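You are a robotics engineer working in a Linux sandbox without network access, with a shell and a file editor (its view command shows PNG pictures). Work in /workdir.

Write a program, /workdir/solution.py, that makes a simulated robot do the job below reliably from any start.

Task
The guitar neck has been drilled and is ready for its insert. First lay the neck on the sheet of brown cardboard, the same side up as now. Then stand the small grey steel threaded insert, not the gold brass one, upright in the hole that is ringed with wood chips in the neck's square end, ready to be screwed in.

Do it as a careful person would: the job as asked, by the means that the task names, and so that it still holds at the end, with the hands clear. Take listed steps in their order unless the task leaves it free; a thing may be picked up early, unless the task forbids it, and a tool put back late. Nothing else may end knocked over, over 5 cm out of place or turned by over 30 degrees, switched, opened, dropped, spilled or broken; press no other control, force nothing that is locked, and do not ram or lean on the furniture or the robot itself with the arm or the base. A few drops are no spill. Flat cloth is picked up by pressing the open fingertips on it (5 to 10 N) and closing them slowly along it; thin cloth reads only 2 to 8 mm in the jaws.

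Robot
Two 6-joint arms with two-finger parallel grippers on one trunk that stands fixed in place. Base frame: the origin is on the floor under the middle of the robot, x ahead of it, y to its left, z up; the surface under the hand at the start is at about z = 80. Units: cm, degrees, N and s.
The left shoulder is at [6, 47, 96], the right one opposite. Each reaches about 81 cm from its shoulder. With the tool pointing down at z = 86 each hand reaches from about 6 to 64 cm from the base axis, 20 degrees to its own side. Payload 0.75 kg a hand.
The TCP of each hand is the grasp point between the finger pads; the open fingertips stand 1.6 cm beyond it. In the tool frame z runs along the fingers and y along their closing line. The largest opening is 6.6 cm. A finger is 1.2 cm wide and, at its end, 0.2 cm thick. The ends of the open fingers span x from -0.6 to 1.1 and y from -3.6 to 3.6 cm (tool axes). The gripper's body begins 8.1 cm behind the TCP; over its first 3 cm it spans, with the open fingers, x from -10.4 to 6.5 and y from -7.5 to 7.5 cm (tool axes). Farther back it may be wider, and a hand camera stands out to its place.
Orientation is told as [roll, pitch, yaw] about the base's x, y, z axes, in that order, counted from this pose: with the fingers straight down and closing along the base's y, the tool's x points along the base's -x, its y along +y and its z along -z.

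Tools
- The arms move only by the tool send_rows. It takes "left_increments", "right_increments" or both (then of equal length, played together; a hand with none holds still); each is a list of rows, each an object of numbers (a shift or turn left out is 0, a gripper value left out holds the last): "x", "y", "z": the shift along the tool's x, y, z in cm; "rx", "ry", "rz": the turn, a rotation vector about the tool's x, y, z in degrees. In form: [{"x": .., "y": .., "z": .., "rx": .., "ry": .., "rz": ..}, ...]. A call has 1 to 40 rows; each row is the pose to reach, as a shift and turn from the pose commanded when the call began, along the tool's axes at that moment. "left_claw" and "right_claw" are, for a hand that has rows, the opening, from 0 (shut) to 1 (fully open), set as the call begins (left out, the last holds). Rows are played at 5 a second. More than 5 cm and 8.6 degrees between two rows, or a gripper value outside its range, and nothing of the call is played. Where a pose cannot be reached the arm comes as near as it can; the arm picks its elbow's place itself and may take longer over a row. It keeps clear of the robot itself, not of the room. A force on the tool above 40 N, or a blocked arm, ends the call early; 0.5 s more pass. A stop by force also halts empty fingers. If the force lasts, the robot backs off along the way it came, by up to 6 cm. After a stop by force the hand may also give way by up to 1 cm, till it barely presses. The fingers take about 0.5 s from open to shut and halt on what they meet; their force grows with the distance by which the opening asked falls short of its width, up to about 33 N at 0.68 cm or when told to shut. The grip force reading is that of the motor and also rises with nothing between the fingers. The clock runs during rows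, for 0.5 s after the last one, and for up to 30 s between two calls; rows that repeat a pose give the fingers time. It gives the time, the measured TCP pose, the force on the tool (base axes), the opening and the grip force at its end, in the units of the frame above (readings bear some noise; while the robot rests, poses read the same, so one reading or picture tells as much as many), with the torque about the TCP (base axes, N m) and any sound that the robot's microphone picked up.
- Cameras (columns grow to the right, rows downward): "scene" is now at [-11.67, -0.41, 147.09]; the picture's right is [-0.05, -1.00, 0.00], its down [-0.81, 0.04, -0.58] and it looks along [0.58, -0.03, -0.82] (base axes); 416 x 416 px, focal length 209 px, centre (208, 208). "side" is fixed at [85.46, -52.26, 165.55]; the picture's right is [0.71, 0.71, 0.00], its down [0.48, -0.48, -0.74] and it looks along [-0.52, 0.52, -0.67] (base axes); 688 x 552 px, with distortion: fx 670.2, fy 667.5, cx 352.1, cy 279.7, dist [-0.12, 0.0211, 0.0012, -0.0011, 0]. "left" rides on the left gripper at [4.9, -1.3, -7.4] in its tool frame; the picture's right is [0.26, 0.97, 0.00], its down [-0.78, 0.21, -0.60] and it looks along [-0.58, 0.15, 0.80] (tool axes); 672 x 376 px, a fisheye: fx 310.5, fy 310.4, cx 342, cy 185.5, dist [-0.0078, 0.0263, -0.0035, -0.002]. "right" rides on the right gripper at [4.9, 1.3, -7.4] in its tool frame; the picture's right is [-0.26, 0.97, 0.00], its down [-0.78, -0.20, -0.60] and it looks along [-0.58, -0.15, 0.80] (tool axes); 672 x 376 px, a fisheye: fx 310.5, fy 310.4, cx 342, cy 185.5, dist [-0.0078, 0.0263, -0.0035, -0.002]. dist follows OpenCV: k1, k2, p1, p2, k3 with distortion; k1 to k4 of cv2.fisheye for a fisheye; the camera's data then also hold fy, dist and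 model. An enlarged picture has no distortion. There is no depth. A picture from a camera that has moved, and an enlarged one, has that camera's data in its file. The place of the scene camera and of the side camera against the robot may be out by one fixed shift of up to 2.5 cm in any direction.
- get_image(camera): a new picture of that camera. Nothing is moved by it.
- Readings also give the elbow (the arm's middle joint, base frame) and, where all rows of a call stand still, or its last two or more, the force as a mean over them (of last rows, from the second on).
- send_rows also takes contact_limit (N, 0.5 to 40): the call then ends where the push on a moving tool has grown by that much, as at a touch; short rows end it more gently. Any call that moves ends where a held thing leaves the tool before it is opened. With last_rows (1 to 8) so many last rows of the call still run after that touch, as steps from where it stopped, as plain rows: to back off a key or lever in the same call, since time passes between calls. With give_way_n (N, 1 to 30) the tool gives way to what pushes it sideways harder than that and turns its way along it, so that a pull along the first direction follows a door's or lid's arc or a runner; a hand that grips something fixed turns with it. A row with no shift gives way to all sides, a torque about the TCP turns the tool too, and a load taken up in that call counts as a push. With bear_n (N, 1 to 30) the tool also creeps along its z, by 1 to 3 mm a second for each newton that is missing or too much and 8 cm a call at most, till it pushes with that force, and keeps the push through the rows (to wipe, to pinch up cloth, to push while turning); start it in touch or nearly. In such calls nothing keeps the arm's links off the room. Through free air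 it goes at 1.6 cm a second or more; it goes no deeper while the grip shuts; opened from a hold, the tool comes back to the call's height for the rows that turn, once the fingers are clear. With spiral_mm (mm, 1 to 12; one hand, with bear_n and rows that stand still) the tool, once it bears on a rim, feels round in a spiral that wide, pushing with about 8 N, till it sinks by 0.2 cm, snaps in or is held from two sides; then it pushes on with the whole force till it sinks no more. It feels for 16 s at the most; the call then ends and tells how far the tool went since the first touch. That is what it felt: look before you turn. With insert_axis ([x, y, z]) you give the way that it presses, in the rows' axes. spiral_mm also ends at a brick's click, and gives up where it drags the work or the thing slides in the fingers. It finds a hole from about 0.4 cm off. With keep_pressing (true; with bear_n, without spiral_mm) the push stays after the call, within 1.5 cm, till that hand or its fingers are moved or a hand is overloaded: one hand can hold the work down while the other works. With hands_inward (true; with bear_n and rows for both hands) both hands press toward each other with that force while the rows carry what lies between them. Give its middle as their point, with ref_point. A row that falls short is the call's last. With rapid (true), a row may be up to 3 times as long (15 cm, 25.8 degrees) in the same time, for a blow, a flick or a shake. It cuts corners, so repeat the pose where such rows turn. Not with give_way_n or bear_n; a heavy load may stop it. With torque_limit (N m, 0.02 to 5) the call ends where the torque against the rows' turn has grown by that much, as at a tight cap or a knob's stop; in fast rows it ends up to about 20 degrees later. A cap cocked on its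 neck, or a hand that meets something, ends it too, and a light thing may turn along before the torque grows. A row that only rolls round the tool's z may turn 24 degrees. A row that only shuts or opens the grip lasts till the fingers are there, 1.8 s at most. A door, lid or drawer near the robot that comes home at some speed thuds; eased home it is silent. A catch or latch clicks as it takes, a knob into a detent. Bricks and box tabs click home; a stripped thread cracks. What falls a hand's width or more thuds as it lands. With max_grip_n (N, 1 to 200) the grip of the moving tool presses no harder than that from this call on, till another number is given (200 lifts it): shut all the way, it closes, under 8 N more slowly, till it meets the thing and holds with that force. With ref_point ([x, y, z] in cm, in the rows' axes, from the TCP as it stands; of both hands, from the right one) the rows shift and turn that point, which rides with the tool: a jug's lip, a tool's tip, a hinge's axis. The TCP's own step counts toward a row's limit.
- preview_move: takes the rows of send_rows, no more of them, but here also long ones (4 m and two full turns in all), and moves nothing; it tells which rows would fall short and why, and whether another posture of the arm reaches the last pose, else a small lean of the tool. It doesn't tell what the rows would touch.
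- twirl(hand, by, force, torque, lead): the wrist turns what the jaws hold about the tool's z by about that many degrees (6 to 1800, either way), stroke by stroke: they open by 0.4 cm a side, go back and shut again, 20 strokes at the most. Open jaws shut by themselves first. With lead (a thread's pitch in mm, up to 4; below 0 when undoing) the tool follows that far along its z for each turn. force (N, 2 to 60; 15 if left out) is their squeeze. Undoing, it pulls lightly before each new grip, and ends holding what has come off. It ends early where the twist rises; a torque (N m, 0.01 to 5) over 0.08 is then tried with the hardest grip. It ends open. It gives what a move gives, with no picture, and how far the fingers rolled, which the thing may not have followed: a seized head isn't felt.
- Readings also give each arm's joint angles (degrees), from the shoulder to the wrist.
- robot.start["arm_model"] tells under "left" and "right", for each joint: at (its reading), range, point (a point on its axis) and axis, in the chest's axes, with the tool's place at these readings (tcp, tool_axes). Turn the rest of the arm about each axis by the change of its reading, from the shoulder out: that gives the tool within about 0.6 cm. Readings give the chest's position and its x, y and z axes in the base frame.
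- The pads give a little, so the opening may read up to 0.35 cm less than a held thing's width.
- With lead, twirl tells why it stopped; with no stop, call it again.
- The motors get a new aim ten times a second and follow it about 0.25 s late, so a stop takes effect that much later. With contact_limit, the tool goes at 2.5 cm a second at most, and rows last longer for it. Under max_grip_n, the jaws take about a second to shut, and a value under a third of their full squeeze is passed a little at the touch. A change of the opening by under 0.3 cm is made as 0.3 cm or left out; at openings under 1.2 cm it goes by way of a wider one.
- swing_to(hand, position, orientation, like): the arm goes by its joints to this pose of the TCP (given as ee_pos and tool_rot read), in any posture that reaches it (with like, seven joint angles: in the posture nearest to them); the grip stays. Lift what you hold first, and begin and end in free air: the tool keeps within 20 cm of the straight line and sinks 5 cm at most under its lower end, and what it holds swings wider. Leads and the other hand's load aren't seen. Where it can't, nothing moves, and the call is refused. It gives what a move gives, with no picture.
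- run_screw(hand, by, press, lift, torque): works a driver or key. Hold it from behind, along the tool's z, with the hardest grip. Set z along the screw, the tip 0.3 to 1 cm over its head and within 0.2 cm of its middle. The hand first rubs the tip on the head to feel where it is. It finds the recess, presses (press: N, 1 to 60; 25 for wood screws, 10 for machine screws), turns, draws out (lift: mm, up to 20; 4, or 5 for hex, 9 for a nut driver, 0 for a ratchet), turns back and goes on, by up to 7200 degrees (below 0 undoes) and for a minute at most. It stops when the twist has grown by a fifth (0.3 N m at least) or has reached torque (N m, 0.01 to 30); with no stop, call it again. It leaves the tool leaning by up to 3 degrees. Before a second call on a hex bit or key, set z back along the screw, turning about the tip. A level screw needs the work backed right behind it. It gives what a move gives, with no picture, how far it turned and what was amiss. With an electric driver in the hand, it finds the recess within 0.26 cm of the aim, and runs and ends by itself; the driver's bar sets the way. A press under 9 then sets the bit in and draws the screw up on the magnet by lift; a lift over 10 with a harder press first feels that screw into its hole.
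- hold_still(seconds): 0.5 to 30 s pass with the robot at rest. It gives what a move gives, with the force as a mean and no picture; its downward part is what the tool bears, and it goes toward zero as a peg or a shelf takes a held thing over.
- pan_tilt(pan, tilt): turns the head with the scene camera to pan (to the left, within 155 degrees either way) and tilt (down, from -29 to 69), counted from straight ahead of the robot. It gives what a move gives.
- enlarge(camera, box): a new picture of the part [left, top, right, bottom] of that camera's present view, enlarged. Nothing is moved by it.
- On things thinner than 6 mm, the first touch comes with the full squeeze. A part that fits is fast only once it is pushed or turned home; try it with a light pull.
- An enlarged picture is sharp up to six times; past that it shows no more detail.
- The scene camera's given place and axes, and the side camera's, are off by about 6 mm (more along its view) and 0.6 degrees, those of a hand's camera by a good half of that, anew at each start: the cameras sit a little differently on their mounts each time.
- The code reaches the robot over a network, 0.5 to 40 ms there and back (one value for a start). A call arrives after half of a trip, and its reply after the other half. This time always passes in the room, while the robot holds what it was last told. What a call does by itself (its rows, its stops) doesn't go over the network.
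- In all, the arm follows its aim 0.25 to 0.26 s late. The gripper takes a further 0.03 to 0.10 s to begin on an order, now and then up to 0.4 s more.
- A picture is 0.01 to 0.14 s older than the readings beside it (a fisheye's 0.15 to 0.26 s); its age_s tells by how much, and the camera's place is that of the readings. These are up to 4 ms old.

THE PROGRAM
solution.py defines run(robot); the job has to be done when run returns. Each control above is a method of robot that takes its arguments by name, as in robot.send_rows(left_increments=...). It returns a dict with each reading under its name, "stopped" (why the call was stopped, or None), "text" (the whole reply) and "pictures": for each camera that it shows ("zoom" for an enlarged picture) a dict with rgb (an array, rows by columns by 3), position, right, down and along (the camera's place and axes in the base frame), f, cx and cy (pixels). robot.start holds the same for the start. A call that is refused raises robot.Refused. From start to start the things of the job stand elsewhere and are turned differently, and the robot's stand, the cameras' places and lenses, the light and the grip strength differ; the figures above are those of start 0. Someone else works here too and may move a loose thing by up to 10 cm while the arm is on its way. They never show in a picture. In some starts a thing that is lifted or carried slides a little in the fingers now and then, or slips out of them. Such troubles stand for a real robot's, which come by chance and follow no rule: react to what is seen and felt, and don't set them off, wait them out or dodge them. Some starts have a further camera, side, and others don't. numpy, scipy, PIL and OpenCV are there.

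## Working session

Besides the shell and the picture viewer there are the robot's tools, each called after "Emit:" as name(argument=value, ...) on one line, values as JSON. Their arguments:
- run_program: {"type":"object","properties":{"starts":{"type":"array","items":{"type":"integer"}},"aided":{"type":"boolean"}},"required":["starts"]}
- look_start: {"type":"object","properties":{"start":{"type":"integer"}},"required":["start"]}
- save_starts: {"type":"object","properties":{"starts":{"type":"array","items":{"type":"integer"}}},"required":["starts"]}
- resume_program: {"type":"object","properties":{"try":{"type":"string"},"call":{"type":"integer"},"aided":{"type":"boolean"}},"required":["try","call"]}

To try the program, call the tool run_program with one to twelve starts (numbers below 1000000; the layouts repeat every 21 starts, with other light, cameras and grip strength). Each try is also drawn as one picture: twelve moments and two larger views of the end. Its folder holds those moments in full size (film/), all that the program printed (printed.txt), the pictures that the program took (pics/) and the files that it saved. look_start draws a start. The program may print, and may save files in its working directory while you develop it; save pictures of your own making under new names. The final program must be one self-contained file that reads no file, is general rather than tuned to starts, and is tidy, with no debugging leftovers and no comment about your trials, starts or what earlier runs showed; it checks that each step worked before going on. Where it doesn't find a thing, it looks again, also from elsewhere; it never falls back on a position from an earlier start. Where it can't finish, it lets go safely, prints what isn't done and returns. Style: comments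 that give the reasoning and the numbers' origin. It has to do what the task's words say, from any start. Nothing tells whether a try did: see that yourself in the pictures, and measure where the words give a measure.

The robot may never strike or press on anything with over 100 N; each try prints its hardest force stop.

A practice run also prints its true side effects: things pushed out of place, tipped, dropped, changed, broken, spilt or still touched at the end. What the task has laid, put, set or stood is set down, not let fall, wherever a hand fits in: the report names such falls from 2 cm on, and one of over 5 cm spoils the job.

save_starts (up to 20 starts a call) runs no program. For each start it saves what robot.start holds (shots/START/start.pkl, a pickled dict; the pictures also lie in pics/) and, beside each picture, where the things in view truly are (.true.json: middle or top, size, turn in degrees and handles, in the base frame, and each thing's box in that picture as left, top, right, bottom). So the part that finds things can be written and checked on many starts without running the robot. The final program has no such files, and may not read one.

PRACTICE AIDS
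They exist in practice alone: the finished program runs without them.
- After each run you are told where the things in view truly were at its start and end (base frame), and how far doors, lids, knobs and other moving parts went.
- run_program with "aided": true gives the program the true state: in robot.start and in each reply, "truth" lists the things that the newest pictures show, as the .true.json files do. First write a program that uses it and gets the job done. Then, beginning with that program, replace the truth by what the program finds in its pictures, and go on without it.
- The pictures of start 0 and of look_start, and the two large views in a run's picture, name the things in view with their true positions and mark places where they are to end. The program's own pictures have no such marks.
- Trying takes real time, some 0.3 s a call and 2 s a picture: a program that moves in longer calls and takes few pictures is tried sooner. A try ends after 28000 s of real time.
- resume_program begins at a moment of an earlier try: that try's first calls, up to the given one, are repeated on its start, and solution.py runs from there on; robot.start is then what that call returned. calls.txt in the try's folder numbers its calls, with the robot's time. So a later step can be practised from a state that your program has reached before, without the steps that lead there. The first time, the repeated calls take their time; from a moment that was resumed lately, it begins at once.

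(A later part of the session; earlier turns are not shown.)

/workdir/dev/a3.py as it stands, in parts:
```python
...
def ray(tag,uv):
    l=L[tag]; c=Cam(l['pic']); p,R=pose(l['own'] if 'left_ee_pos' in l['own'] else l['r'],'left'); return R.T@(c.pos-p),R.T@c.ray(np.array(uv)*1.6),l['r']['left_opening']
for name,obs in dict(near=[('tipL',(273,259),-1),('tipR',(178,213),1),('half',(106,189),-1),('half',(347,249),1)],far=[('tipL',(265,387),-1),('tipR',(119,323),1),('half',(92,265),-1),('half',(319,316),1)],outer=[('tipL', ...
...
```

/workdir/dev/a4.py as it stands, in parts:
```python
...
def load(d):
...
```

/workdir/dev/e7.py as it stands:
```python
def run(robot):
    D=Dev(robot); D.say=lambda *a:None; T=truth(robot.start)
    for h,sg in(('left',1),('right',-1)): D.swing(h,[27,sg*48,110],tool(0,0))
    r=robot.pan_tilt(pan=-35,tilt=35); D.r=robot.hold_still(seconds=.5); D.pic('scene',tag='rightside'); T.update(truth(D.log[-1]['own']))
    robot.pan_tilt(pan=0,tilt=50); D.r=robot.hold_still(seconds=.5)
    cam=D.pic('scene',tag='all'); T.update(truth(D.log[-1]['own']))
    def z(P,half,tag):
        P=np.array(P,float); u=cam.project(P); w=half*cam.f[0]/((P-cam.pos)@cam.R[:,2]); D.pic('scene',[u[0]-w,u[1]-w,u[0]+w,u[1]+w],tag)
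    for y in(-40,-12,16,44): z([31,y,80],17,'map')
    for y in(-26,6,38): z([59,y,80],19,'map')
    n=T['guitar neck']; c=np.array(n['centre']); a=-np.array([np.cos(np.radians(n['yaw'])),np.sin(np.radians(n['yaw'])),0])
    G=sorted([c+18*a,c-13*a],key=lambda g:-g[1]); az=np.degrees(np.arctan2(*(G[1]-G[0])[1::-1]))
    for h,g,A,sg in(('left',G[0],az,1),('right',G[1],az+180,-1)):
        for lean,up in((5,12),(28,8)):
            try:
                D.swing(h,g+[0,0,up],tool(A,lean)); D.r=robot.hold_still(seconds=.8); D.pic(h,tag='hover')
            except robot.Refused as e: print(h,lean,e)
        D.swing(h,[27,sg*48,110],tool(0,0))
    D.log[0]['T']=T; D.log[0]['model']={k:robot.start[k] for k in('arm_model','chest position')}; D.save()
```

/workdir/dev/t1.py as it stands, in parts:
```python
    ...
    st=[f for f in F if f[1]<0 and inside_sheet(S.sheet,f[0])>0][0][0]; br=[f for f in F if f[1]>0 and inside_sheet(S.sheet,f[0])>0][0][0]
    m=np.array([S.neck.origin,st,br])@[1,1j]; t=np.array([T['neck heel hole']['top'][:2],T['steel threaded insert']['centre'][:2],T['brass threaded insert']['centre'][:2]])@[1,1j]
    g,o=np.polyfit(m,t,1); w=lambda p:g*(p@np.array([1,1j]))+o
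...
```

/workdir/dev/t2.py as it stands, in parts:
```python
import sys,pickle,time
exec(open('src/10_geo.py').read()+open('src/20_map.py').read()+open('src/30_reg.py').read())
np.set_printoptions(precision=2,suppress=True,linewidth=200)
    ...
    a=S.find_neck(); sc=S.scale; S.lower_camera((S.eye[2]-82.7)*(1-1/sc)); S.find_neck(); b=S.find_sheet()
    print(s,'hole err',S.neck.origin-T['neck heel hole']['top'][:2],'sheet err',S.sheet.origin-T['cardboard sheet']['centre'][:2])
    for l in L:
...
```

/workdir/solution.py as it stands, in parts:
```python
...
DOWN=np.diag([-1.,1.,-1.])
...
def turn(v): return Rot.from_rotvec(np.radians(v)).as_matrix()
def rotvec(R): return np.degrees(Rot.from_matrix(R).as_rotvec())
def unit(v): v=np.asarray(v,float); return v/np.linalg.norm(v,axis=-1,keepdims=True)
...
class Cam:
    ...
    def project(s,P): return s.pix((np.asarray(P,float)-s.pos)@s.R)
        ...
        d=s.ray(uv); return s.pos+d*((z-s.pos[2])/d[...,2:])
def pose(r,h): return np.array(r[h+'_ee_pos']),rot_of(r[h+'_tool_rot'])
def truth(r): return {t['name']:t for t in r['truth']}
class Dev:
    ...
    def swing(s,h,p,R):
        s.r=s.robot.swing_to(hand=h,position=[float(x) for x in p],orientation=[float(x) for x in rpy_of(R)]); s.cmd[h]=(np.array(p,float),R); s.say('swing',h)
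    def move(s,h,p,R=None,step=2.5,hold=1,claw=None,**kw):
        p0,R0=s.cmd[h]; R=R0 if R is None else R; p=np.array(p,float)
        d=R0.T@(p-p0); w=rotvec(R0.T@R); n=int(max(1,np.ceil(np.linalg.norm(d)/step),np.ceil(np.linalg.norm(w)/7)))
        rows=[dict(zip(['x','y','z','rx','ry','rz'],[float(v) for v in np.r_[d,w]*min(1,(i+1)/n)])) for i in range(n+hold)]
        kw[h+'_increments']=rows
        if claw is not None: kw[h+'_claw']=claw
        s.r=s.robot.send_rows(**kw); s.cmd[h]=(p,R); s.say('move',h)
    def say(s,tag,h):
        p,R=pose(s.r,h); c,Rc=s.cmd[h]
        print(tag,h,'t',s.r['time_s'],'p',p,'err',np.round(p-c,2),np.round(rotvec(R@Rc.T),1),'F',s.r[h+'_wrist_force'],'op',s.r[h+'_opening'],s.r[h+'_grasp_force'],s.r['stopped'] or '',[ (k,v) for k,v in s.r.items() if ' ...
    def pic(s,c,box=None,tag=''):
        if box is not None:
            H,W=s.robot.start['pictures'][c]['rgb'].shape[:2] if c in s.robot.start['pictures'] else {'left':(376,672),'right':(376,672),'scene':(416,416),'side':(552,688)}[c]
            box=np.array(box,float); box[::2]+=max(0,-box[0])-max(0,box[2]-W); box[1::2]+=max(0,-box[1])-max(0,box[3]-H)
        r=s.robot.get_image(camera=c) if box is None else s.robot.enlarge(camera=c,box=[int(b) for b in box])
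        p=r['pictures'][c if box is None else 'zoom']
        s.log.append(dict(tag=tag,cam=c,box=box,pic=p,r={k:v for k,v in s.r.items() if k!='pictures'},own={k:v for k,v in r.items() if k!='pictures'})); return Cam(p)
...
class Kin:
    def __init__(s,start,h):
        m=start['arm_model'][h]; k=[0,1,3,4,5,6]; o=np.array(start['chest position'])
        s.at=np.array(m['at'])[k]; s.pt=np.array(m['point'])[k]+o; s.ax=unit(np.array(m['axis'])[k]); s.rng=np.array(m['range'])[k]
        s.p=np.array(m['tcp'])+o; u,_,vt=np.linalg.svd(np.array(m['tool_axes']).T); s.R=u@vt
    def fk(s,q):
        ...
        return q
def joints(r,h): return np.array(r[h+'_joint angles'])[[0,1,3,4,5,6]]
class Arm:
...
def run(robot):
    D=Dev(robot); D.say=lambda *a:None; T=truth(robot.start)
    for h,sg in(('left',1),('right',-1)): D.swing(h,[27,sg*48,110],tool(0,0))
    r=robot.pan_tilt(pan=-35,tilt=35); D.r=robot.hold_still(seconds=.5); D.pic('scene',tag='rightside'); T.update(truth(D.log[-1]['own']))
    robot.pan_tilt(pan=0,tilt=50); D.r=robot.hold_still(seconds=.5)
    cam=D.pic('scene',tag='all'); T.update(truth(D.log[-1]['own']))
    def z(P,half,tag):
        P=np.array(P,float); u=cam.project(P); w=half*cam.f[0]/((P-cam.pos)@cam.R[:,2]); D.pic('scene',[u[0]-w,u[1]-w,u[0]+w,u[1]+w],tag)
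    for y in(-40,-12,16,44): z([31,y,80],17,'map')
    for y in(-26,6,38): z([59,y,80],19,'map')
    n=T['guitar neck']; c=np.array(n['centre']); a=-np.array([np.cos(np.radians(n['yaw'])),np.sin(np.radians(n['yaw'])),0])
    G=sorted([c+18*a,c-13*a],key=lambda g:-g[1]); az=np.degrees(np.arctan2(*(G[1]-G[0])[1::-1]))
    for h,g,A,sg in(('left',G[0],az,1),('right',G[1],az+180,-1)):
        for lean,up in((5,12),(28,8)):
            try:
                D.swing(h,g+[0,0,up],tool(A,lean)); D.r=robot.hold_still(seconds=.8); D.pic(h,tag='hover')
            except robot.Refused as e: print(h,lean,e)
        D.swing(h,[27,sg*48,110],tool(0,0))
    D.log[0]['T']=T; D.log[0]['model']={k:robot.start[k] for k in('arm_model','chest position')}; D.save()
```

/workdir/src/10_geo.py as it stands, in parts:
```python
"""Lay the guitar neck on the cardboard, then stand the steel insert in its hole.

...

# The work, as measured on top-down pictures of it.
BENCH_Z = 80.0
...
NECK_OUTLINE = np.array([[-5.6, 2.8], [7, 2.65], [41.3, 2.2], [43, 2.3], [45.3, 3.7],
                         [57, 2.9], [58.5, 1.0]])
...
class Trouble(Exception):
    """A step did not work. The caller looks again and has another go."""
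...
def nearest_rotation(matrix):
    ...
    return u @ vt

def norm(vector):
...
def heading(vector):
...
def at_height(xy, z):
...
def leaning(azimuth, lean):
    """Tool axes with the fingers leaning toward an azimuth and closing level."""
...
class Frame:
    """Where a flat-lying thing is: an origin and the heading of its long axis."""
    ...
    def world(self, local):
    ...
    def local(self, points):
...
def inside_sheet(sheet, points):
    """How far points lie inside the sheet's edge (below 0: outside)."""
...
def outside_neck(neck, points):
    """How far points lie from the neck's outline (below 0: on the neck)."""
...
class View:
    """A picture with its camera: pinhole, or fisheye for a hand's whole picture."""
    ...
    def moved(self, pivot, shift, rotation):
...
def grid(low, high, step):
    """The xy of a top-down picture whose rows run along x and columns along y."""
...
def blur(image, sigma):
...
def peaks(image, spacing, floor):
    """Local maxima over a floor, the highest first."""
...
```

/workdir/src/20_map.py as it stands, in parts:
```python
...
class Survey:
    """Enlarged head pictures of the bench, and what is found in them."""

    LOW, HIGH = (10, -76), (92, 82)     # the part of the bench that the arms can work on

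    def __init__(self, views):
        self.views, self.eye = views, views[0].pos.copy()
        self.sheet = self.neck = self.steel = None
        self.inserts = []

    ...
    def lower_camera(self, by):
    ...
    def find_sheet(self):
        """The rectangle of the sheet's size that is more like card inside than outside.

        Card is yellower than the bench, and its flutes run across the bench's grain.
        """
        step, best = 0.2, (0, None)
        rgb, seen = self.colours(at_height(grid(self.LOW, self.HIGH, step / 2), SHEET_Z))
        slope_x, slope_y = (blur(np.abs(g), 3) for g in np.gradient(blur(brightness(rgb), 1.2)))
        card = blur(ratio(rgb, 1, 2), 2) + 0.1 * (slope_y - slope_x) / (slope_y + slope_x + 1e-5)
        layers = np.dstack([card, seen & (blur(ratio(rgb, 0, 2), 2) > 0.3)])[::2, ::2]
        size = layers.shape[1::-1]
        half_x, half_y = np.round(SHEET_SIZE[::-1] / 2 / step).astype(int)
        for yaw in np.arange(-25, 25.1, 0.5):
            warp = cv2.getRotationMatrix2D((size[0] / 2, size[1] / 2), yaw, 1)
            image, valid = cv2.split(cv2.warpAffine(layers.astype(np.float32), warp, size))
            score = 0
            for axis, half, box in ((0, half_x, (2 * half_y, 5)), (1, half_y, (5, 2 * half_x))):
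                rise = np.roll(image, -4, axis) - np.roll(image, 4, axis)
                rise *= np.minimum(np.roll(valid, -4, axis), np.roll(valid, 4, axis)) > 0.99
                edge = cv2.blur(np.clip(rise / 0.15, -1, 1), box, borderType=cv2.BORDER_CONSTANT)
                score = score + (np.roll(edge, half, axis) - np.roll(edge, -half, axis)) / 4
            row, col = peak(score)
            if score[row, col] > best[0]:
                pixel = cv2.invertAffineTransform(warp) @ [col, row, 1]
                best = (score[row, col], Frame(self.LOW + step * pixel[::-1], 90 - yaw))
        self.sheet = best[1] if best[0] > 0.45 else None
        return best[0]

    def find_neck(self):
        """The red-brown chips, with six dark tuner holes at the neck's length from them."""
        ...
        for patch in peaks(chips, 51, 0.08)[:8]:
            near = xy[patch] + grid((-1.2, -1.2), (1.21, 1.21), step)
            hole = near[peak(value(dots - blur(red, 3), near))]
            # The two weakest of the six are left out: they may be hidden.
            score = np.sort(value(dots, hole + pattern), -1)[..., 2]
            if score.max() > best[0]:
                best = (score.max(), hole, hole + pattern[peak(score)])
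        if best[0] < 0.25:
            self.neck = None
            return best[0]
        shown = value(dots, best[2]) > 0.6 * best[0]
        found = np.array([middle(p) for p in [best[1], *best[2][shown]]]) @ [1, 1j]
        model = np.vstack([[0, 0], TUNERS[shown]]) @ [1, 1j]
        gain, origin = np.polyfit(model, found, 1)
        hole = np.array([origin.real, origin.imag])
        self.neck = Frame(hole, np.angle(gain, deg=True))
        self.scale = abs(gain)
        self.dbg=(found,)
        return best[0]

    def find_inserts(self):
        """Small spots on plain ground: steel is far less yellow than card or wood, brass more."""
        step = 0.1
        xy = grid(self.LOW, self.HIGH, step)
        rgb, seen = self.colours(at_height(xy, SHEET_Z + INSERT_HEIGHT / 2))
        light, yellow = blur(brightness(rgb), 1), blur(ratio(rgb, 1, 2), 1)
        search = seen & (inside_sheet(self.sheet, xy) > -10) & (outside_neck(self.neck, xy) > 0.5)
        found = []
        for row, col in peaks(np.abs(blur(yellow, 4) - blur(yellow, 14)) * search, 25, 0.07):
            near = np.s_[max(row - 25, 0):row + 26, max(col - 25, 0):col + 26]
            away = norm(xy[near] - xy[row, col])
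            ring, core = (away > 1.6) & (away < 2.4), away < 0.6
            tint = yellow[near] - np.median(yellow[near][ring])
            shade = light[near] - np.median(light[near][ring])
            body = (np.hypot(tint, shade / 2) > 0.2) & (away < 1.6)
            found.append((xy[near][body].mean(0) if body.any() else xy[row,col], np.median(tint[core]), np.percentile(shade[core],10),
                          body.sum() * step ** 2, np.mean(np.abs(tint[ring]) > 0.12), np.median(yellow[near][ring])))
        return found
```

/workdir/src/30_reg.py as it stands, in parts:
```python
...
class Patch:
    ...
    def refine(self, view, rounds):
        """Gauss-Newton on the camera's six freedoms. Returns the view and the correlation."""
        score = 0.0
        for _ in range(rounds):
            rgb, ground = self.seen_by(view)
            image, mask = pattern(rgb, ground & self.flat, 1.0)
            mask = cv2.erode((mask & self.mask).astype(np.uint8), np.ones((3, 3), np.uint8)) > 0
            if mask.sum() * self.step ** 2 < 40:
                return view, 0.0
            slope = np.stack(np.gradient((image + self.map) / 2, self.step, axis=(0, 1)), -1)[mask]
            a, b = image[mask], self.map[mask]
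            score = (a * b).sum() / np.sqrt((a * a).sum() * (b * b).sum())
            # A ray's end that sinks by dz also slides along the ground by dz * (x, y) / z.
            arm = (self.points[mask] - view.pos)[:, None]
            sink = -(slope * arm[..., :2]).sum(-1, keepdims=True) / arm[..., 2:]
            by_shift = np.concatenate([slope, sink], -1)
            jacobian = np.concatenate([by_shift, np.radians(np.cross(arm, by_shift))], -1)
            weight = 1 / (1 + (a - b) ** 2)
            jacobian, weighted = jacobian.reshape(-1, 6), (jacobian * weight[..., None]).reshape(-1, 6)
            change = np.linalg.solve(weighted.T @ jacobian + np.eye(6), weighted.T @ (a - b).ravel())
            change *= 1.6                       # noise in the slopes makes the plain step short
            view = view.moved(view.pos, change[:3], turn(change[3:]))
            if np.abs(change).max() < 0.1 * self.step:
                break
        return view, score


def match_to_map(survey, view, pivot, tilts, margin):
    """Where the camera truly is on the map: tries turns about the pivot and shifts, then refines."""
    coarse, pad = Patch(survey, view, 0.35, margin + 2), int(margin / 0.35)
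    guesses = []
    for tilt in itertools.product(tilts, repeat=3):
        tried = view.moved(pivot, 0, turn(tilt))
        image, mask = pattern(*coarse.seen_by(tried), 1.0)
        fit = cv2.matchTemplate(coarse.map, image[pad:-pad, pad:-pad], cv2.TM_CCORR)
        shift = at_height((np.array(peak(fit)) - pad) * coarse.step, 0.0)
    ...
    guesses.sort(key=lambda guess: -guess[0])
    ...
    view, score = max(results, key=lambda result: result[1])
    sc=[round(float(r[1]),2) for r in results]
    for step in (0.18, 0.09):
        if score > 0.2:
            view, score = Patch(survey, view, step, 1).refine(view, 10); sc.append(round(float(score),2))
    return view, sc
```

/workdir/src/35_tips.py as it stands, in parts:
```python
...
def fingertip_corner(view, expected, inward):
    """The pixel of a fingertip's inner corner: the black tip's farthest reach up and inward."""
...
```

```bash
cd /workdir; cat > /tmp/p.py <<'E'
import json,glob,pickle
exec(open('src/10_geo.py').read())
np.set_printoptions(precision=1,suppress=True,linewidth=200)
r=pickle.load(open('shots/0/start.pkl','rb')); print(r['arm_model']['left']['point'],r['arm_model']['left']['range'])
SH={1:np.array([6,47,96.]),-1:np.array([6,-47,96.])}
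def span(side,xy,u,lean,z):
    a=np.radians(lean); w=at_height(xy-u*(21.7*np.sin(a)-.4*np.cos(a)),z+21.7*np.cos(a)); return norm(w-SH[side]),w
leans=np.arange(10,39,2)
for s in range(21):
    T={t['name']:t for t in json.load(open(glob.glob(f'shots/{s}/pics/*scene*.true.json')[0]))['things']}
    neck=Frame(T['neck heel hole']['top'],T['guitar neck']['yaw']); sh=Frame(T['cardboard sheet']['centre'],T['cardboard sheet']['yaw']%180)
    st,br=(np.array(T[k+' threaded insert']['centre'][:2]) for k in('steel','brass'))
    hs=1 if neck.axes[1,0]<0 else -1; out=np.vstack([NECK_OUTLINE,NECK_OUTLINE*[1,-1]]); res={}
    for dh in (8,-3):
      best={}
      for al in np.arange(-7,7.1,1):
        for ac in np.arange(-14,14.1,.5):
          for dy in np.arange(-12,12.1,2):
            yaw=sh.yaw+dy+(180 if hs==1 else 0); f=Frame((0,0),yaw); f=Frame(sh.world([al,ac])-f.world([26.4,0]),yaw)
            m=inside_sheet(sh,f.world(out)).min(); cs=outside_neck(f,st); cb=outside_neck(f,br)
            if m<.3 or cs<2.2 or cb<2: continue
            behind=bool(f.local(br)[1]*hs<0); info=[]; cost=max(0,2-m)*2+max(0,3.2-cs)*3+max(0,2.6-cb)*2+.05*abs(ac)+.05*abs(al)+.03*abs(dy)
            for side,d,sg in((hs,dh,1),(-hs,38.5,-1)):
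                c=[]
                for L in leans:
                    r0,_=span(side,neck.world([d,0]),sg*neck.axes[:,0],L,87); r1,w=span(side,f.world([d,0]),sg*f.axes[:,0],L,83)
                    wy=-sh.local(w)[0]
                    c.append((max(0,max(r0,r1)-54)**2*.3+.03*L+max(0,wy-25)*.7*(side==-1),L,r0,r1,wy))
                b=min(c); cost+=b[0]; info+=b[1:] if side==-1 else b[1:4]
            hr=norm(f.origin-SH[hs][:2]); cost+=max(0,hr-62)
            if behind not in best or cost<best[behind][0]: best[behind]=(cost,al,ac,dy,m,cs,cb,*info,hr)
      for k,b in best.items(): res[dh,k]=b
    for k,b in sorted(res.items(),key=lambda kv:kv[1][0])[:3]:
        if b[0]<15 or b is min(res.values()): print(s,hs,k,np.array(b))
E
python3 /tmp/p.py | sed 's/  */ /g'
```

```text
[[6.0, 47.0, -4.8], [6.0, 47.0, 0.0], [6.0, 47.0, 0.0], [12.9, 38.6, 28.59], [25.58, 23.18, 27.33], [31.92, 15.48, 26.7], [31.84, 15.56, 16.22]] [[-175.0, 175.0], [-104.0, 70.0], [0.0, 0.0], [2.0, 178.0], [-175.0, 175.0], [-105.0, 126.0], [-175.0, 175.0]]
0 1 (-3, True) [ 1.3 -4. 3. 0. 2.9 3.6 3.6 10. 34.4 54. 22. 28.6 54.2 23.9 55.6]
0 1 (8, True) [ 1.8 0. 3.5 2. 6.9 3.4 3.1 16. 40.7 54.3 34. 25.4 54.3 23.9 52.8]
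1 1 (-3, True) [11.6 -5. 3.5 -4. 1.9 2.8 3.4 26. 39. 55.4 38. 32.7 57.5 30.1 56.8]
1 1 (8, True) [12.5 -4. 3.5 -4. 2.9 2.8 3.4 38. 42.8 55.7 38. 32.7 57.9 29.1 56.5]
2 -1 (-3, True) [ 5.7 5. 1.5 -6. 2. 3.4 4.6 18. 55.2 50.8 30.5 10. 23.7 54.1 55.4]
2 -1 (8, True) [ 9.1 5. 4. 10. 2.2 4.8 3.2 38. 58.6 58.4 26. 10. 23.7 48.2 59.7]
3 1 (-3, True) [ 1.4 -4. 3. -4. 2.9 3.3 3.9 10. 43.2 51.1 20. 29.5 54.4 23.1 52. ]
3 1 (8, True) [ 1.4 -4. 3. -2. 2.9 3.5 3.7 10. 52. 53.5 24. 28.8 54.1 24.5 51.1]
4 1 (8, False) [ 1.2 0. 11. 0. 2.6 17.4 17.6 10. 44. 44.6 10. 36.6 54.2 15.5 41.8]
4 1 (-3, False) [ 1.2 0. 11. 0. 2.6 17.4 17.6 10. 36.3 40.6 10. 36.6 54.2 15.5 41.8]
5 -1 (-3, True) [13.1 5. 1.5 -8. 2.1 2.9 4.5 24. 49.3 57. 32.5 38. 29. 56.4 61.9]
5 -1 (8, True) [13.8 1. 3. -6. 6. 2.4 3.6 38. 54.4 57.8 30.3 38. 29. 55.5 59.8]
6 1 (-3, True) [ 5.4 -1. 2.5 -8. 6.1 3.2 4.4 10. 48.6 54.6 38. 29.7 57. 25.9 55. ]
6 1 (8, True) [ 6.1 -1. 2.5 -8. 6.1 3.2 4.4 32. 50.9 54.7 38. 29.7 57. 25.9 55. ]
7 1 (8, False) [ 1.6 -4. 11.5 0. 2.1 18. 18. 10. 45.7 42.4 16. 30.1 54.4 21.7 39.4]
7 1 (-3, False) [ 1.6 -4. 11.5 0. 2.1 18. 18. 10. 37.3 38.1 16. 30.1 54.4 21.7 39.4]
8 1 (8, False) [ 1.2 -2. 10. 0. 3.6 16.5 16.6 10. 43.1 43.4 10. 36.4 54.1 17.5 40.7]
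8 1 (-3, False) [ 1.2 -2. 10. 0. 3.6 16.5 16.6 10. 35.6 39.8 10. 36.4 54.1 17.5 40.7]
9 1 (8, False) [ 1.2 -2. 10. 0. 3.6 16.5 16.6 10. 52.2 43.4 10. 25.5 54.1 17.5 40.7]
9 1 (-3, False) [ 1.2 -2. 10. 0. 3.6 16.5 16.6 10. 43.9 39.8 10. 25.5 54.1 17.5 40.7]
10 1 (-3, False) [ 1.1 0. 9. 0. 4.6 15.5 15.7 10. 47.1 49.2 10. 29.5 54.1 15.5 49.9]
10 1 (8, False) [ 1.3 0. 9. 0. 4.6 15.5 15.7 16. 54.3 51.2 10. 29.5 54.1 15.5 49.9]
11 1 (-3, False) [ 0.8 0. 4.5 0. 6.9 10.9 11.1 10. 43.7 52.3 10. 23.6 53.9 15.5 53.9]
11 1 (8, False) [ 1. 0. 7.5 0. 6.1 13.9 14.1 10. 53.8 54. 10. 23.6 51.5 15.5 51.2]
12 1 (8, True) [ 1.5 -4. 3. -4. 2.9 3.3 3.9 10. 52. 53.3 24. 28.8 54.2 24.5 51.5]
12 1 (-3, True) [ 1.5 -4. 3. -4. 2.9 3.3 3.9 10. 43.2 51.2 24. 28.8 54.2 24.5 51.5]
13 1 (-3, True) [ 1.6 0. 3. -2. 6.9 3.3 3.6 10. 50.1 54. 36. 27.3 54.3 24.5 55.8]
13 1 (8, True) [ 2.4 0. 3.5 0. 6.9 3.1 3.1 26. 53.7 54.4 36. 27.3 54.6 24.5 54.5]
14 1 (8, False) [ 1.2 -2. 10. 0. 3.6 16.5 16.6 10. 41.2 43.4 10. 34.6 54.1 17.5 40.7]
14 1 (-3, False) [ 1.2 -2. 10. 0. 3.6 16.5 16.6 10. 34.5 39.8 10. 34.6 54.1 17.5 40.7]
15 1 (8, False) [ 1.2 -2. 10. 0. 3.6 16.5 16.6 10. 51.7 43.4 10. 26. 54.1 17.5 40.7]
15 1 (-3, False) [ 1.2 -2. 10. 0. 3.6 16.5 16.6 10. 43.1 39.8 10. 26. 54.1 17.5 40.7]
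16 1 (-3, True) [ 1.9 -4. 3. -6. 3. 3.2 4. 10. 43.2 54.2 26. 28.5 54.7 25.1 54.7]
16 1 (8, True) [ 2.1 0. 3. -4. 6.9 3.2 3.7 10. 52. 54.3 38. 27. 54.9 25.1 52.5]
17 -1 (8, False) [ 1. 0. 7.5 0. 6.1 14.2 14.1 10. 53.1 53.5 21.8 10. 26.4 54. 51.3]
17 -1 (-3, False) [ 3.1 5. 6. -10. 2.2 11.8 13.4 10. 44.8 47.8 27.3 10. 26.4 54.2 50.4]
18 -1 (8, False) [ 1.3 0. 9.5 0. 4.1 16.3 16.1 18. 54.1 54.3 24.7 10. 32.1 53.2 52.8]
18 -1 (-3, False) [ 3.3 5. 8. -8. 2.1 14. 15.3 10. 47. 50.4 27.5 10. 32.1 54.6 54. ]
19 1 (-3, True) [ 2.6 -2. 3. -4. 4.9 3.2 3.8 10. 39.5 54.5 32. 27.3 55.5 25.2 54.7]
19 1 (8, True) [ 3.2 -2. 3. -4. 4.9 3.2 3.8 28. 43. 54.8 32. 27.3 55.5 25.2 54.7]
20 1 (-3, True) [ 2.3 -3. 3. -4. 3.9 3.2 3.8 10. 43.2 54.2 28. 28.2 55.5 24.9 55.3]
20 1 (8, True) [ 2.9 0. 2.5 -6. 6.9 3.2 4.2 38. 43.2 54.8 38. 27. 54.7 25. 55.5]
```

```bash
cd /workdir; cat > src/40_arm.py <<'E'


# ---------------------------------------------------------------- the arms

TIP = np.array([0.4, 0.0, 1.7])         # middle of the fingertips' end, in tool axes
TIP_CORNER_X = 0.9                      # their corner on the camera's side
FULL_OPENING = 6.6
WRIST_TO_TCP = 20.0
# Shoulder to wrist is 60.6 at full stretch; past about 58 the joints' friction reads as a crash.
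EASY_SPAN, MAX_SPAN = 54.0, 58.0
JOINTS = [0, 1, 3, 4, 5, 6]             # of the seven readings; the third is a dummy


class Hand:
    """One arm, moved in the map's frame by the place of its fingertips and the tool's axes."""

    def __init__(self, rig, name, side):
        self.rig, self.name, self.side = rig, name, side
        start = rig.robot.start
        model, chest = start["arm_model"][name], np.array(start["chest position"])
        self.zero = np.array(model["at"])[JOINTS]
        self.pivots = np.array(model["point"])[JOINTS] + chest
        self.spindles = unit(np.array(model["axis"])[JOINTS])
        self.home = np.array(model["tcp"]) + chest, nearest_rotation(np.array(model["tool_axes"]).T)
        self.shoulder = self.pivots[1]
        self.aim = self.reading()                   # the pose that the robot was last told
        self.way = np.ones(6)                       # the way each joint last turned
        self.trim = np.zeros((2, 6))                # learnt lag, for either way
        # From readings to the map: a turn about the TCP, and a shift. And the camera's seat.
        self.twist, self.offset, self.seat = np.eye(3), np.zeros(3), None

    # -- readings

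    def read(self, key):
        return self.rig.reply[f"{self.name}_{key}"]

    def reading(self):
        rotation = Rotation.from_euler("xyz", self.read("tool_rot"), degrees=True)
        return np.array(self.read("ee_pos")), rotation.as_matrix() @ DOWN

    def pose(self):
        tcp, axes = self.reading()
        axes = self.twist @ axes
        return tcp + self.offset + axes @ TIP, axes

    def tip(self):
        return self.pose()[0]

    def as_read(self, tip, axes):
        return tip - axes @ TIP - self.offset, self.twist.T @ axes

    def joints(self):
        return self.inverse(*self.reading(), np.array(self.read("joint angles"))[JOINTS])

    # -- kinematics

    def forward(self, angles):
        """The TCP, the tool's axes and the Jacobian at these joint angles."""
        rotation, shift, spindles, pivots = np.eye(3), np.zeros(3), [], []
        for spindle, pivot, angle in zip(self.spindles, self.pivots, angles - self.zero):
            spindles.append(rotation @ spindle)
            pivots.append(rotation @ pivot + shift)
            own = turn(spindle * angle)
            shift, rotation = shift + rotation @ (pivot - own @ pivot), rotation @ own
        tcp = rotation @ self.home[0] + shift
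        jacobian = np.hstack([np.radians(np.cross(spindles, tcp - pivots)), spindles]).T
        return tcp, rotation @ self.home[1], jacobian

    def inverse(self, tcp, axes, angles):
        for _ in range(60):
            now, now_axes, jacobian = self.forward(angles)
            miss = np.r_[tcp - now, rotvec(axes @ now_axes.T)]
            if np.abs(miss).max() < 1e-3:
                break
            step = np.linalg.solve(jacobian.T @ jacobian + 1e-5 * np.eye(6), jacobian.T @ miss)
            angles = angles + step * min(1, 15 / np.abs(step).max())
        return angles

    def wrist(self, tip, axes):
        return tip - axes @ (TIP + [0, 0, WRIST_TO_TCP]) - self.offset

    def span(self, tip, axes):
        return norm(self.wrist(tip, axes) - self.shoulder)

    def lag(self, angles):
        """How far each joint rests from its command, from the readings after slow moves.

        Friction holds a joint back whichever way it went, and the arm's weight adds to
        that where shoulder and elbow have been lifting.
        """
        tcp, axes, _ = self.forward(angles)
        lever = norm((tcp - WRIST_TO_TCP * axes[:, 2] - self.shoulder)[:2])
        rising = np.array([-0.17, 0.25, -0.02, -0.15, -0.12, -0.1])
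        falling = np.array([0.19, 0.85 + 0.033 * lever, 0.75, 0.15, 0.3, 0.2])
        return np.where(self.way > 0, rising + self.trim[0], falling + self.trim[1])

    def aims_for(self, path):
        """The poses to command so that the soft arm follows a path of (tip, axes)."""
        angles = self.joints()
        stuck, self.turned, aims = angles, np.zeros(6, bool), []
        for tip, axes in path:
            angles = self.inverse(*self.as_read(tip, axes), angles)
            # Smaller turns than these aren't worth reversing a joint through its friction.
            turning = np.abs(angles - stuck) > [0.03, 0.08, 0.12, 0.08, 0.08, 0.1]
            self.way = np.where(turning, np.sign(angles - stuck), self.way)
            stuck, self.turned = np.where(turning, angles, stuck), self.turned | turning
            aims.append(self.forward(angles - self.lag(angles))[:2])
        self.goal = angles
        return aims

    def learn(self):
        miss = 0.8 * np.clip(self.joints() - self.goal, -1, 1) * self.turned
        self.trim += miss * [self.way > 0, self.way < 0]

    # -- moves

    def move(self, tip, axes=None, step=2.5, **options):
        self.rig.move({self: (tip, self.axes if axes is None else axes)}, step, **options)

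    def settle(self, tip, axes=None, within=0.1, **options):
        self.rig.settle({self: (tip, self.axes if axes is None else axes)}, within, **options)

    def grip(self, opening, force=200):
        self.rig.grip({self: opening}, force)

    def rise(self, height):
        """Straight up, and back along the fingers as far as a stretched arm needs."""
        tip, axes = self.pose()
        if tip[2] < height - 0.5:
            tip = at_height(tip, height)
            spare = min(MAX_SPAN - 0.5 - self.span(tip, axes), 0)
            self.move(tip + spare * unit(at_height(tip - self.shoulder, 0.0)), axes, step=1.5)

    def park(self):
        """Up and to the side, out of the head camera's view of the work."""
        self.rise(BENCH_Z + 14)
        place = np.array([27.0, 48.0 * self.side, 110.0])
        if norm(self.aim[0] - place) > 0.01:
            before = self.joints()
            self.rig.call("swing_to", hand=self.name, position=place.tolist(), orientation=[0, 0, 0])
            self.aim, self.axes, self.way = (place, DOWN), DOWN, np.sign(self.joints() - before)
            self.trim[:] = 0

    # -- the hand's camera

    def corrected(self, picture):
        view, (tcp, axes) = View(picture), self.reading()
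        view.pos += axes @ self.seat
        return view.moved(tcp, self.offset, self.twist)

    def look(self):
        self.rig.call("hold_still", seconds=0.5)    # a fisheye picture is up to 0.26 s old
        return self.rig.picture(self.name)

    def find_seat(self, picture):
        """Shift the camera in the tool's frame till it sees both fingertips where they are."""
        view, (tcp, axes) = View(picture), self.reading()
        sides = np.array([[0, -1, 0], [0, 1, 0]])
        corners = [TIP_CORNER_X, 0, TIP[2]] + sides * self.read("opening") / 2
        expected = view.project(tcp + corners @ axes.T)
        inward = unit(view.project(tcp + (corners + 0.1 * ([1, 0, 0] - sides)) @ axes.T) - expected)
        found = np.array([fingertip_corner(view, *pair) for pair in zip(expected, inward)])
        fit = least_squares(lambda seat: (view.project(tcp + (corners - seat) @ axes.T) - found).ravel(),
                            np.zeros(3))
        log(self.name, 'seat', fit.x, fit.fun)
        if norm(fit.fun) > 3 or norm(fit.x) > 1.3:  # a mount is off by some 0.3 cm
            raise Trouble(f"the {self.name} camera does not show its fingertips clearly")
        self.seat = fit.x

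    def locate(self, survey, picture=None, wide=False):
        """Match a picture to the map and correct the hand's pose by it. Returns the view."""
        view = self.corrected(picture or self.look())
        tcp = self.reading()[0] + self.offset
        # At first the hand may be 6 degrees out and the map 3 cm; later only what posture adds.
        tilts, margin = ((-5, -2.5, 0, 2.5, 5), 5.5) if wide else ((-2, 0, 2), 2.0)
        true, score = match_to_map(survey, view, tcp, tilts, margin)
        twist = true.axes @ view.axes.T
        shift = true.pos - tcp - twist @ (view.pos - tcp)
        log(self.name, 'locate', round(float(score), 2), rotvec(twist), shift)
        if score < 0.42 or norm(shift) > margin + 1 or norm(rotvec(twist)) > 2.5 * max(tilts) + 1:
            raise Trouble(f"the {self.name} hand's picture does not match the map")
        self.twist, self.offset = twist @ self.twist, self.offset + shift
        return true


def between(a, b, part):
    """The pose that lies this part of the way from pose a to pose b."""
    return a[0] + part * (b[0] - a[0]), turn(part * rotvec(b[1] @ a[1].T)) @ a[1]


def steps_between(a, b, length, angle):
    return int(max(norm(b[0] - a[0]) / length, norm(rotvec(b[1] @ a[1].T)) / angle)) + 1


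class Rig:
    """The robot: its latest readings, its two hands and its head camera."""

    def __init__(self, robot):
        self.robot, self.reply = robot, robot.start
        self.left, self.right = self.hands = Hand(self, "left", 1), Hand(self, "right", -1)
        self.head_drop = None                       # how much lower the head is than it reads

    def call(self, control, **arguments):
        try:
            reply = getattr(self.robot, control)(**arguments)
        except self.robot.Refused as refusal:
            raise Trouble(f"{control} was refused: {refusal}") from None
        if "left_ee_pos" in reply:
            self.reply = reply
        return reply

    def picture(self, camera):
        return keep(self, camera, self.call("get_image", camera=camera)["pictures"][camera])

    def enlarge(self, camera, view, point, radius):
        """A close picture of what lies within a radius of a point."""
        size = np.array(view.rgb.shape[1::-1])
        half = min(int(radius * view.focal[0] / norm(point - view.pos)), size.min() // 2 - 1)
        middle = np.clip(np.round(view.project(point)), half, size - half)
        box = [int(edge) for edge in np.r_[middle - half, middle + half]]
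        return keep(self, camera + '_zoom', self.call("enlarge", camera=camera, box=box)["pictures"]["zoom"])

    def follow(self, paths, learn=False):
        """Play paths of equal length, one for each moving hand."""
        aims = {hand: [hand.aim] + hand.aims_for(path) for hand, path in paths.items()}
        poses = {hand: [] for hand in paths}
        for legs in zip(*[zip(line, line[1:]) for line in aims.values()]):
            count = max(steps_between(*leg, 4.8, 8.3) for leg in legs)      # a row's limits
            for hand, leg in zip(paths, legs):
                poses[hand] += [between(*leg, (i + 1) / count) for i in range(count)]
        for hand, path in paths.items():
            hand.axes = path[-1][1]
        while any(poses.values()):
            self.play({hand: line[:39] + line[:39][-1:] for hand, line in poses.items()})
            poses = {hand: line[39:] for hand, line in poses.items()}
        for hand in paths if learn else ():
            hand.learn()
        for hand, path in paths.items():
            log('  ', hand.name, 'at', hand.tip(), 'miss', hand.tip() - path[-1][0], rotvec(hand.pose()[1] @ hand.axes.T), 'F', hand.read('wrist_force'), hand.read('opening'))

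    def play(self, poses, **options):
        for hand, line in poses.items():
            tcp, axes = hand.aim
            rows = [np.r_[(p - tcp) @ axes, rotvec(axes.T @ a)].tolist() for p, a in line]
            options[f"{hand.name}_increments"] = [dict(zip(("x", "y", "z", "rx", "ry", "rz"), row))
                                                  for row in rows]
        stopped = self.call("send_rows", **options)["stopped"]
        for hand, line in poses.items():
            hand.aim = line[-1]
        if stopped:
            log('STOP', self.reply['text'][:600])
            for hand in poses:
                angles = hand.joints()
                hand.aim = hand.reading() if "measured" in self.reply["text"] else hand.forward(angles - hand.lag(angles))[:2]
            raise Trouble(f"a move was cut short: {stopped}")

    def move(self, goals, step=2.5, learn=False):
        """Straight lines from where the hands are, at so many cm a row."""
        legs = {hand: (hand.pose(), (np.array(tip, float), axes)) for hand, (tip, axes) in goals.items()}
        count = max(steps_between(*leg, step, 5) for leg in legs.values())
        self.follow({hand: [between(*leg, (i + 1) / count) for i in range(count)]
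                     for hand, leg in legs.items()}, learn)

    def settle(self, goals, within, step=2.5):
        """Move in free air, and correct what is left over."""
        for _ in range(4):
            self.move(goals, step, learn=True)
            goals = {hand: goal for hand, goal in goals.items()
                     if norm((hand.tip() - goal[0]) * [1, 1, 0.5]) > within}
            if not goals:
                break

    def grip(self, openings, force=200):
        claws = {f"{hand.name}_claw": opening / FULL_OPENING for hand, opening in openings.items()}
        self.play({hand: [hand.aim] * 8 for hand in openings}, max_grip_n=force, **claws)
        log('grip', [(hand.name, hand.read('opening'), hand.read('grasp_force'), hand.tip()) for hand in openings])

    def head_view(self, picture):
        view = View(picture)
        view.pos[2] -= self.head_drop or 0
        return view

    def survey(self, pan=0, tilt=50):
        """Clear the hands away and map the bench with the head camera."""
        for hand in self.hands:
            hand.park()
        self.call("pan_tilt", pan=pan, tilt=tilt)
        self.call("hold_still", seconds=0.5)
        self.overview = self.head_view(self.picture("scene"))
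        tiles = [(31, y) for y in (-58, -29, 0, 29, 58)] + [(61, y) for y in (-33, 2, 37)]
        survey = Survey([self.head_view(self.enlarge("scene", self.overview, at_height(tile, BENCH_Z), 20))
                         for tile in tiles])
        scale = survey.find_neck()
        if self.head_drop is None:
            # The neck's known length tells how high the camera really is.
            self.head_drop = (survey.eye[2] - BENCH_Z - NECK_HEIGHT) * (1 - 1 / scale)
            survey.lower_camera(self.head_drop)
            survey.find_neck()
        survey.find_sheet()
        survey.find_inserts()
        log('survey neck', survey.neck.origin, survey.neck.yaw, 'sheet', survey.sheet.origin, survey.sheet.yaw, 'steel', survey.steel, survey.inserts, scale)
        return survey
E
cat > src/50_neck.py <<'E'


# ---------------------------------------------------------------- step 1: the neck

# The hands hold the square heel behind the hole, and the shaft just short of the nut.
HEEL_GRIP, HEAD_GRIP = -3.0, 38.5
NECK_MIDDLE = NECK_OUTLINE[[0, -1], 0].mean()
NECK_RIM = np.vstack([NECK_OUTLINE, NECK_OUTLINE * [1, -1]])
LEANS = np.arange(10, 39, 2)            # leaning more, the camera's mount would touch the head


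def neck_holds(rig, neck):
    """For each hand: where along the neck it grips, and which way it leans (to the middle)."""
    heel, head = rig.hands if neck.axes[1, 0] < 0 else rig.hands[::-1]
    return {heel: (HEEL_GRIP, 0), head: (HEAD_GRIP, 180)}


def hold_pose(neck, hold, lean, z):
    return at_height(neck.world([hold[0], 0]), z), leaning(neck.yaw + hold[1], lean)


def plan_carry(rig, survey):
    """The best place for the neck on the sheet, and the lean of each hand for the carry."""
    sheet, neck, holds = survey.sheet, survey.neck, neck_holds(rig, survey.neck)
    square = neck.yaw + (sheet.yaw - neck.yaw + 90) % 180 - 90
    middles = sheet.world(grid((-7, -14), (7.1, 14.1), (0.5)).reshape(-1, 2))
    best = (np.inf, None, None)

    def over(value, limit):
        return np.maximum(value - limit, 0)

    for skew in np.arange(-12, 12.1, 2):
        # The frame at the origin stands for all places; the others' points shift instead.
        turned = Frame((0, 0), square + skew)
        holes = middles - turned.world([NECK_MIDDLE, 0])
        margin = inside_sheet(sheet, holes[:, None] + turned.world(NECK_RIM)).min(-1)
        cost = 2 * over(2, margin) + 0.05 * norm(middles - sheet.origin) + 0.03 * abs(skew)
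        cost[margin < 0.5] = np.inf
        for insert in survey.inserts:
            # The steel one needs room for the fingers round it.
            gap = outside_neck(turned, insert - holes)
            cost += 3 * over(3.2 if insert is survey.steel else 2.6, gap) + 100 * (gap < 1.8)
        leans = {}
        for hand, hold in holds.items():
            costs = []
            for lean in LEANS:
                tip, axes = hold_pose(turned, hold, lean, SHEET_Z + 3)
                tips = tip + at_height(holes, 0.0)
                span = np.maximum(hand.span(tips, axes), hand.span(*hold_pose(neck, hold, lean, BENCH_Z + 7)))
                # Only the room over the sheet is seen to be free; tools stand beyond its ends.
                outboard = np.abs(sheet.local(hand.wrist(tips, axes))[:, 0])
                costs.append(0.3 * over(span, EASY_SPAN) ** 2 + 20 * over(span, MAX_SPAN) + 0.03 * lean
                             + (0.7 * over(outboard, 25) if hand.side < 0 else 0))
            cost += np.min(costs, 0)
            leans[hand] = LEANS[np.argmin(costs, 0)]
            if hold[0] == HEEL_GRIP:                # this hand will also have to reach the hole
                cost += over(norm(holes - hand.shoulder[:2]), 62)
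        i = np.argmin(cost)
        if cost[i] < best[0]:
            best = (cost[i], Frame(holes[i], turned.yaw), {hand: leans[hand][i] for hand in holds})
    log('plan', best[0], best[1].origin, best[1].yaw, list(best[2].values()))
    if best[0] > 90:
        raise Trouble("there is no free place on the sheet that both hands reach")
    return best[1:]


def calibrate(hand, survey):
    """Over the near corner of the sheet: a light ground for the fingertips, edges for the map."""
    corner = survey.sheet.world([[33 * hand.side, y] for y in (-14, 14)])
    spot = corner[np.argmin(corner[:, 0])]
    toward = heading(spot - hand.shoulder[:2]) - 25 * hand.side
    hand.grip(FULL_OPENING)
    for inward, height in ((8, 13), (14, 16), (4, 10)):
        try:
            hand.move(at_height(spot - [6, inward * hand.side], SHEET_Z + height), leaning(toward, 5), step=4)
            picture = hand.look()
            hand.find_seat(picture)
            hand.locate(survey, picture, wide=True)
            return
        except Trouble as trouble:
            log(trouble)
            hand.seat = None
    raise Trouble(f"the {hand.name} hand can't find itself on the map")


def lay_neck(rig, survey):
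    neck, holds = survey.neck, neck_holds(rig, survey.neck)
    place, leans = plan_carry(rig, survey)

    def poses(frame, height):
        return {hand: hold_pose(frame, hold, leans[hand], BENCH_Z + height) for hand, hold in holds.items()}

    rig.grip(dict.fromkeys(holds, FULL_OPENING))
    rig.move(poses(neck, 10), step=4)
    for hand in holds:
        hand.locate(survey)
    rig.settle(poses(neck, 4.2), within=0.12)
    depth = 0.6
    rig.move(poses(neck, depth), step=0.5)
    if any(hand.tip()[2] > BENCH_Z + depth + 0.8 for hand in holds):
        raise Trouble("a finger came down on the neck")
    for hand in holds: rig.picture(hand.name)
    rig.grip(dict.fromkeys(holds, 0))
    lift = 3.0
    rig.settle(poses(neck, depth + lift), within=0.4, step=0.5)
    for hand in holds: rig.picture(hand.name)
    count = int(norm(place.origin - neck.origin) / 1.2) + 4
    parts = (1 - np.cos(np.linspace(0, np.pi, count + 1)[1:])) / 2
    line = [poses(Frame(neck.origin + part * (place.origin - neck.origin), neck.yaw + part * (place.yaw - neck.yaw)), depth + lift) for part in parts]
    rig.follow({hand: [p[hand] for p in line] for hand in holds})
    for hand in holds: rig.picture(hand.name)
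    rig.move(poses(place, depth + 0.4 - 0.5), step=0.3)
    rig.grip(dict.fromkeys(holds, FULL_OPENING))
    rig.move(poses(place, 5), step=0.7)
E
python3 - <<'E'
s=open('/workdir/src/20_map.py').read()
s=s.replace('''        self.sheet = best[1] if best[0] > 0.45 else None
        return best[0]
''','''        if best[0] < 0.45:                  # 1 would be a full step along all four sides
            raise Trouble("the cardboard sheet is not to be seen")
        self.sheet = best[1]
''')
s=s.replace('''            self.neck = None
            return best[0]
''','''            raise Trouble("the neck is not to be seen")
''')
s=s.replace('''        hole = np.array([origin.real, origin.imag])
        self.neck = Frame(hole, np.angle(gain, deg=True))
        self.scale = abs(gain)
        self.dbg=(found,)
        return best[0]
''','''        self.neck = Frame((origin.real, origin.imag), np.angle(gain, deg=True))
        return abs(gain)
''')
a=s.index("        found = []\n        for row"); 
s=s[:a]+'''        self.inserts, self.steel, best = [], None, 0
        for row, col in peaks(np.abs(blur(yellow, 4) - blur(yellow, 14)) * search, 25, 0.07):
            near = np.s_[max(row - 25, 0):row + 26, max(col - 25, 0):col + 26]
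            away = norm(xy[near] - xy[row, col])
            ring = (away > 1.6) & (away < 2.4) & search[near]
            if ring.sum() < 200:
                continue
            tint = yellow[near] - np.median(yellow[near][ring])
            shade = light[near] - np.median(light[near][ring])
            body = (np.hypot(tint, shade / 2) > 0.2) & (away < 1.6)
            hue, plain = np.median(tint[away < 0.6]), np.mean(np.abs(tint[ring]) < 0.12)
            # Seen at a slant, an insert covers about 2.5 cm2 and shows its dark socket.
            if 1.3 < body.sum() * step ** 2 < 3.8 and shade[body].min() < -0.3 and plain > 0.7:
                place = xy[near][body].mean(0)
                on_sheet = inside_sheet(self.sheet, place) > 0
                if on_sheet or (hue < -0.2 and plain > 0.95):
                    self.inserts.append(place)
                    if hue < -0.2 and on_sheet - hue > best:
                        self.steel, best = place, on_sheet - hue
'''
open('/workdir/src/20_map.py','w').write(s)
s=open('/workdir/src/30_reg.py').read()
s=s.replace("    sc=[round(float(r[1]),2) for r in results]\n","").replace("; sc.append(round(float(score),2))","").replace("return view, sc\n","return view, score\n")
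open('/workdir/src/30_reg.py','w').write(s)
E
cat > src/dbg.py <<'E'


import pickle
np.set_printoptions(precision=2, suppress=True, linewidth=200)
LOG = []
def log(*a): print(*a)
def keep(rig, tag, picture):
    LOG.append(dict(tag=tag, pic=picture, r={k: v for k, v in rig.reply.items() if k not in ('pictures', 'text')},
                    cal={h.name: (h.twist.copy(), h.offset.copy(), h.seat) for h in rig.hands}))
    return picture
def save(): pickle.dump(LOG, open('log.pkl', 'wb'))
def tell(rig, tag):
    if 'truth' in rig.reply:
        T = rig.robot.get_image(camera='scene')['truth']
        print('TRUTH', tag, [(t['name'].split()[0], t.get('centre', t.get('top')), t.get('yaw'), t.get('tilt')) for t in T if t['name'].split()[0] in ('guitar', 'steel', 'brass', 'neck')])
E
cat > dev/m1.py <<'E'
def run(robot):
    rig = Rig(robot)
    try:
        survey = rig.survey()
        for hand in rig.hands: calibrate(hand, survey)
        lay_neck(rig, survey)
        survey = rig.survey(); tell(rig,'end')
    finally: save()
E
cat src/[1-5]*.py src/dbg.py dev/m1.py > solution.py; python3 -c "import solution"
```

```text
(no output)
```

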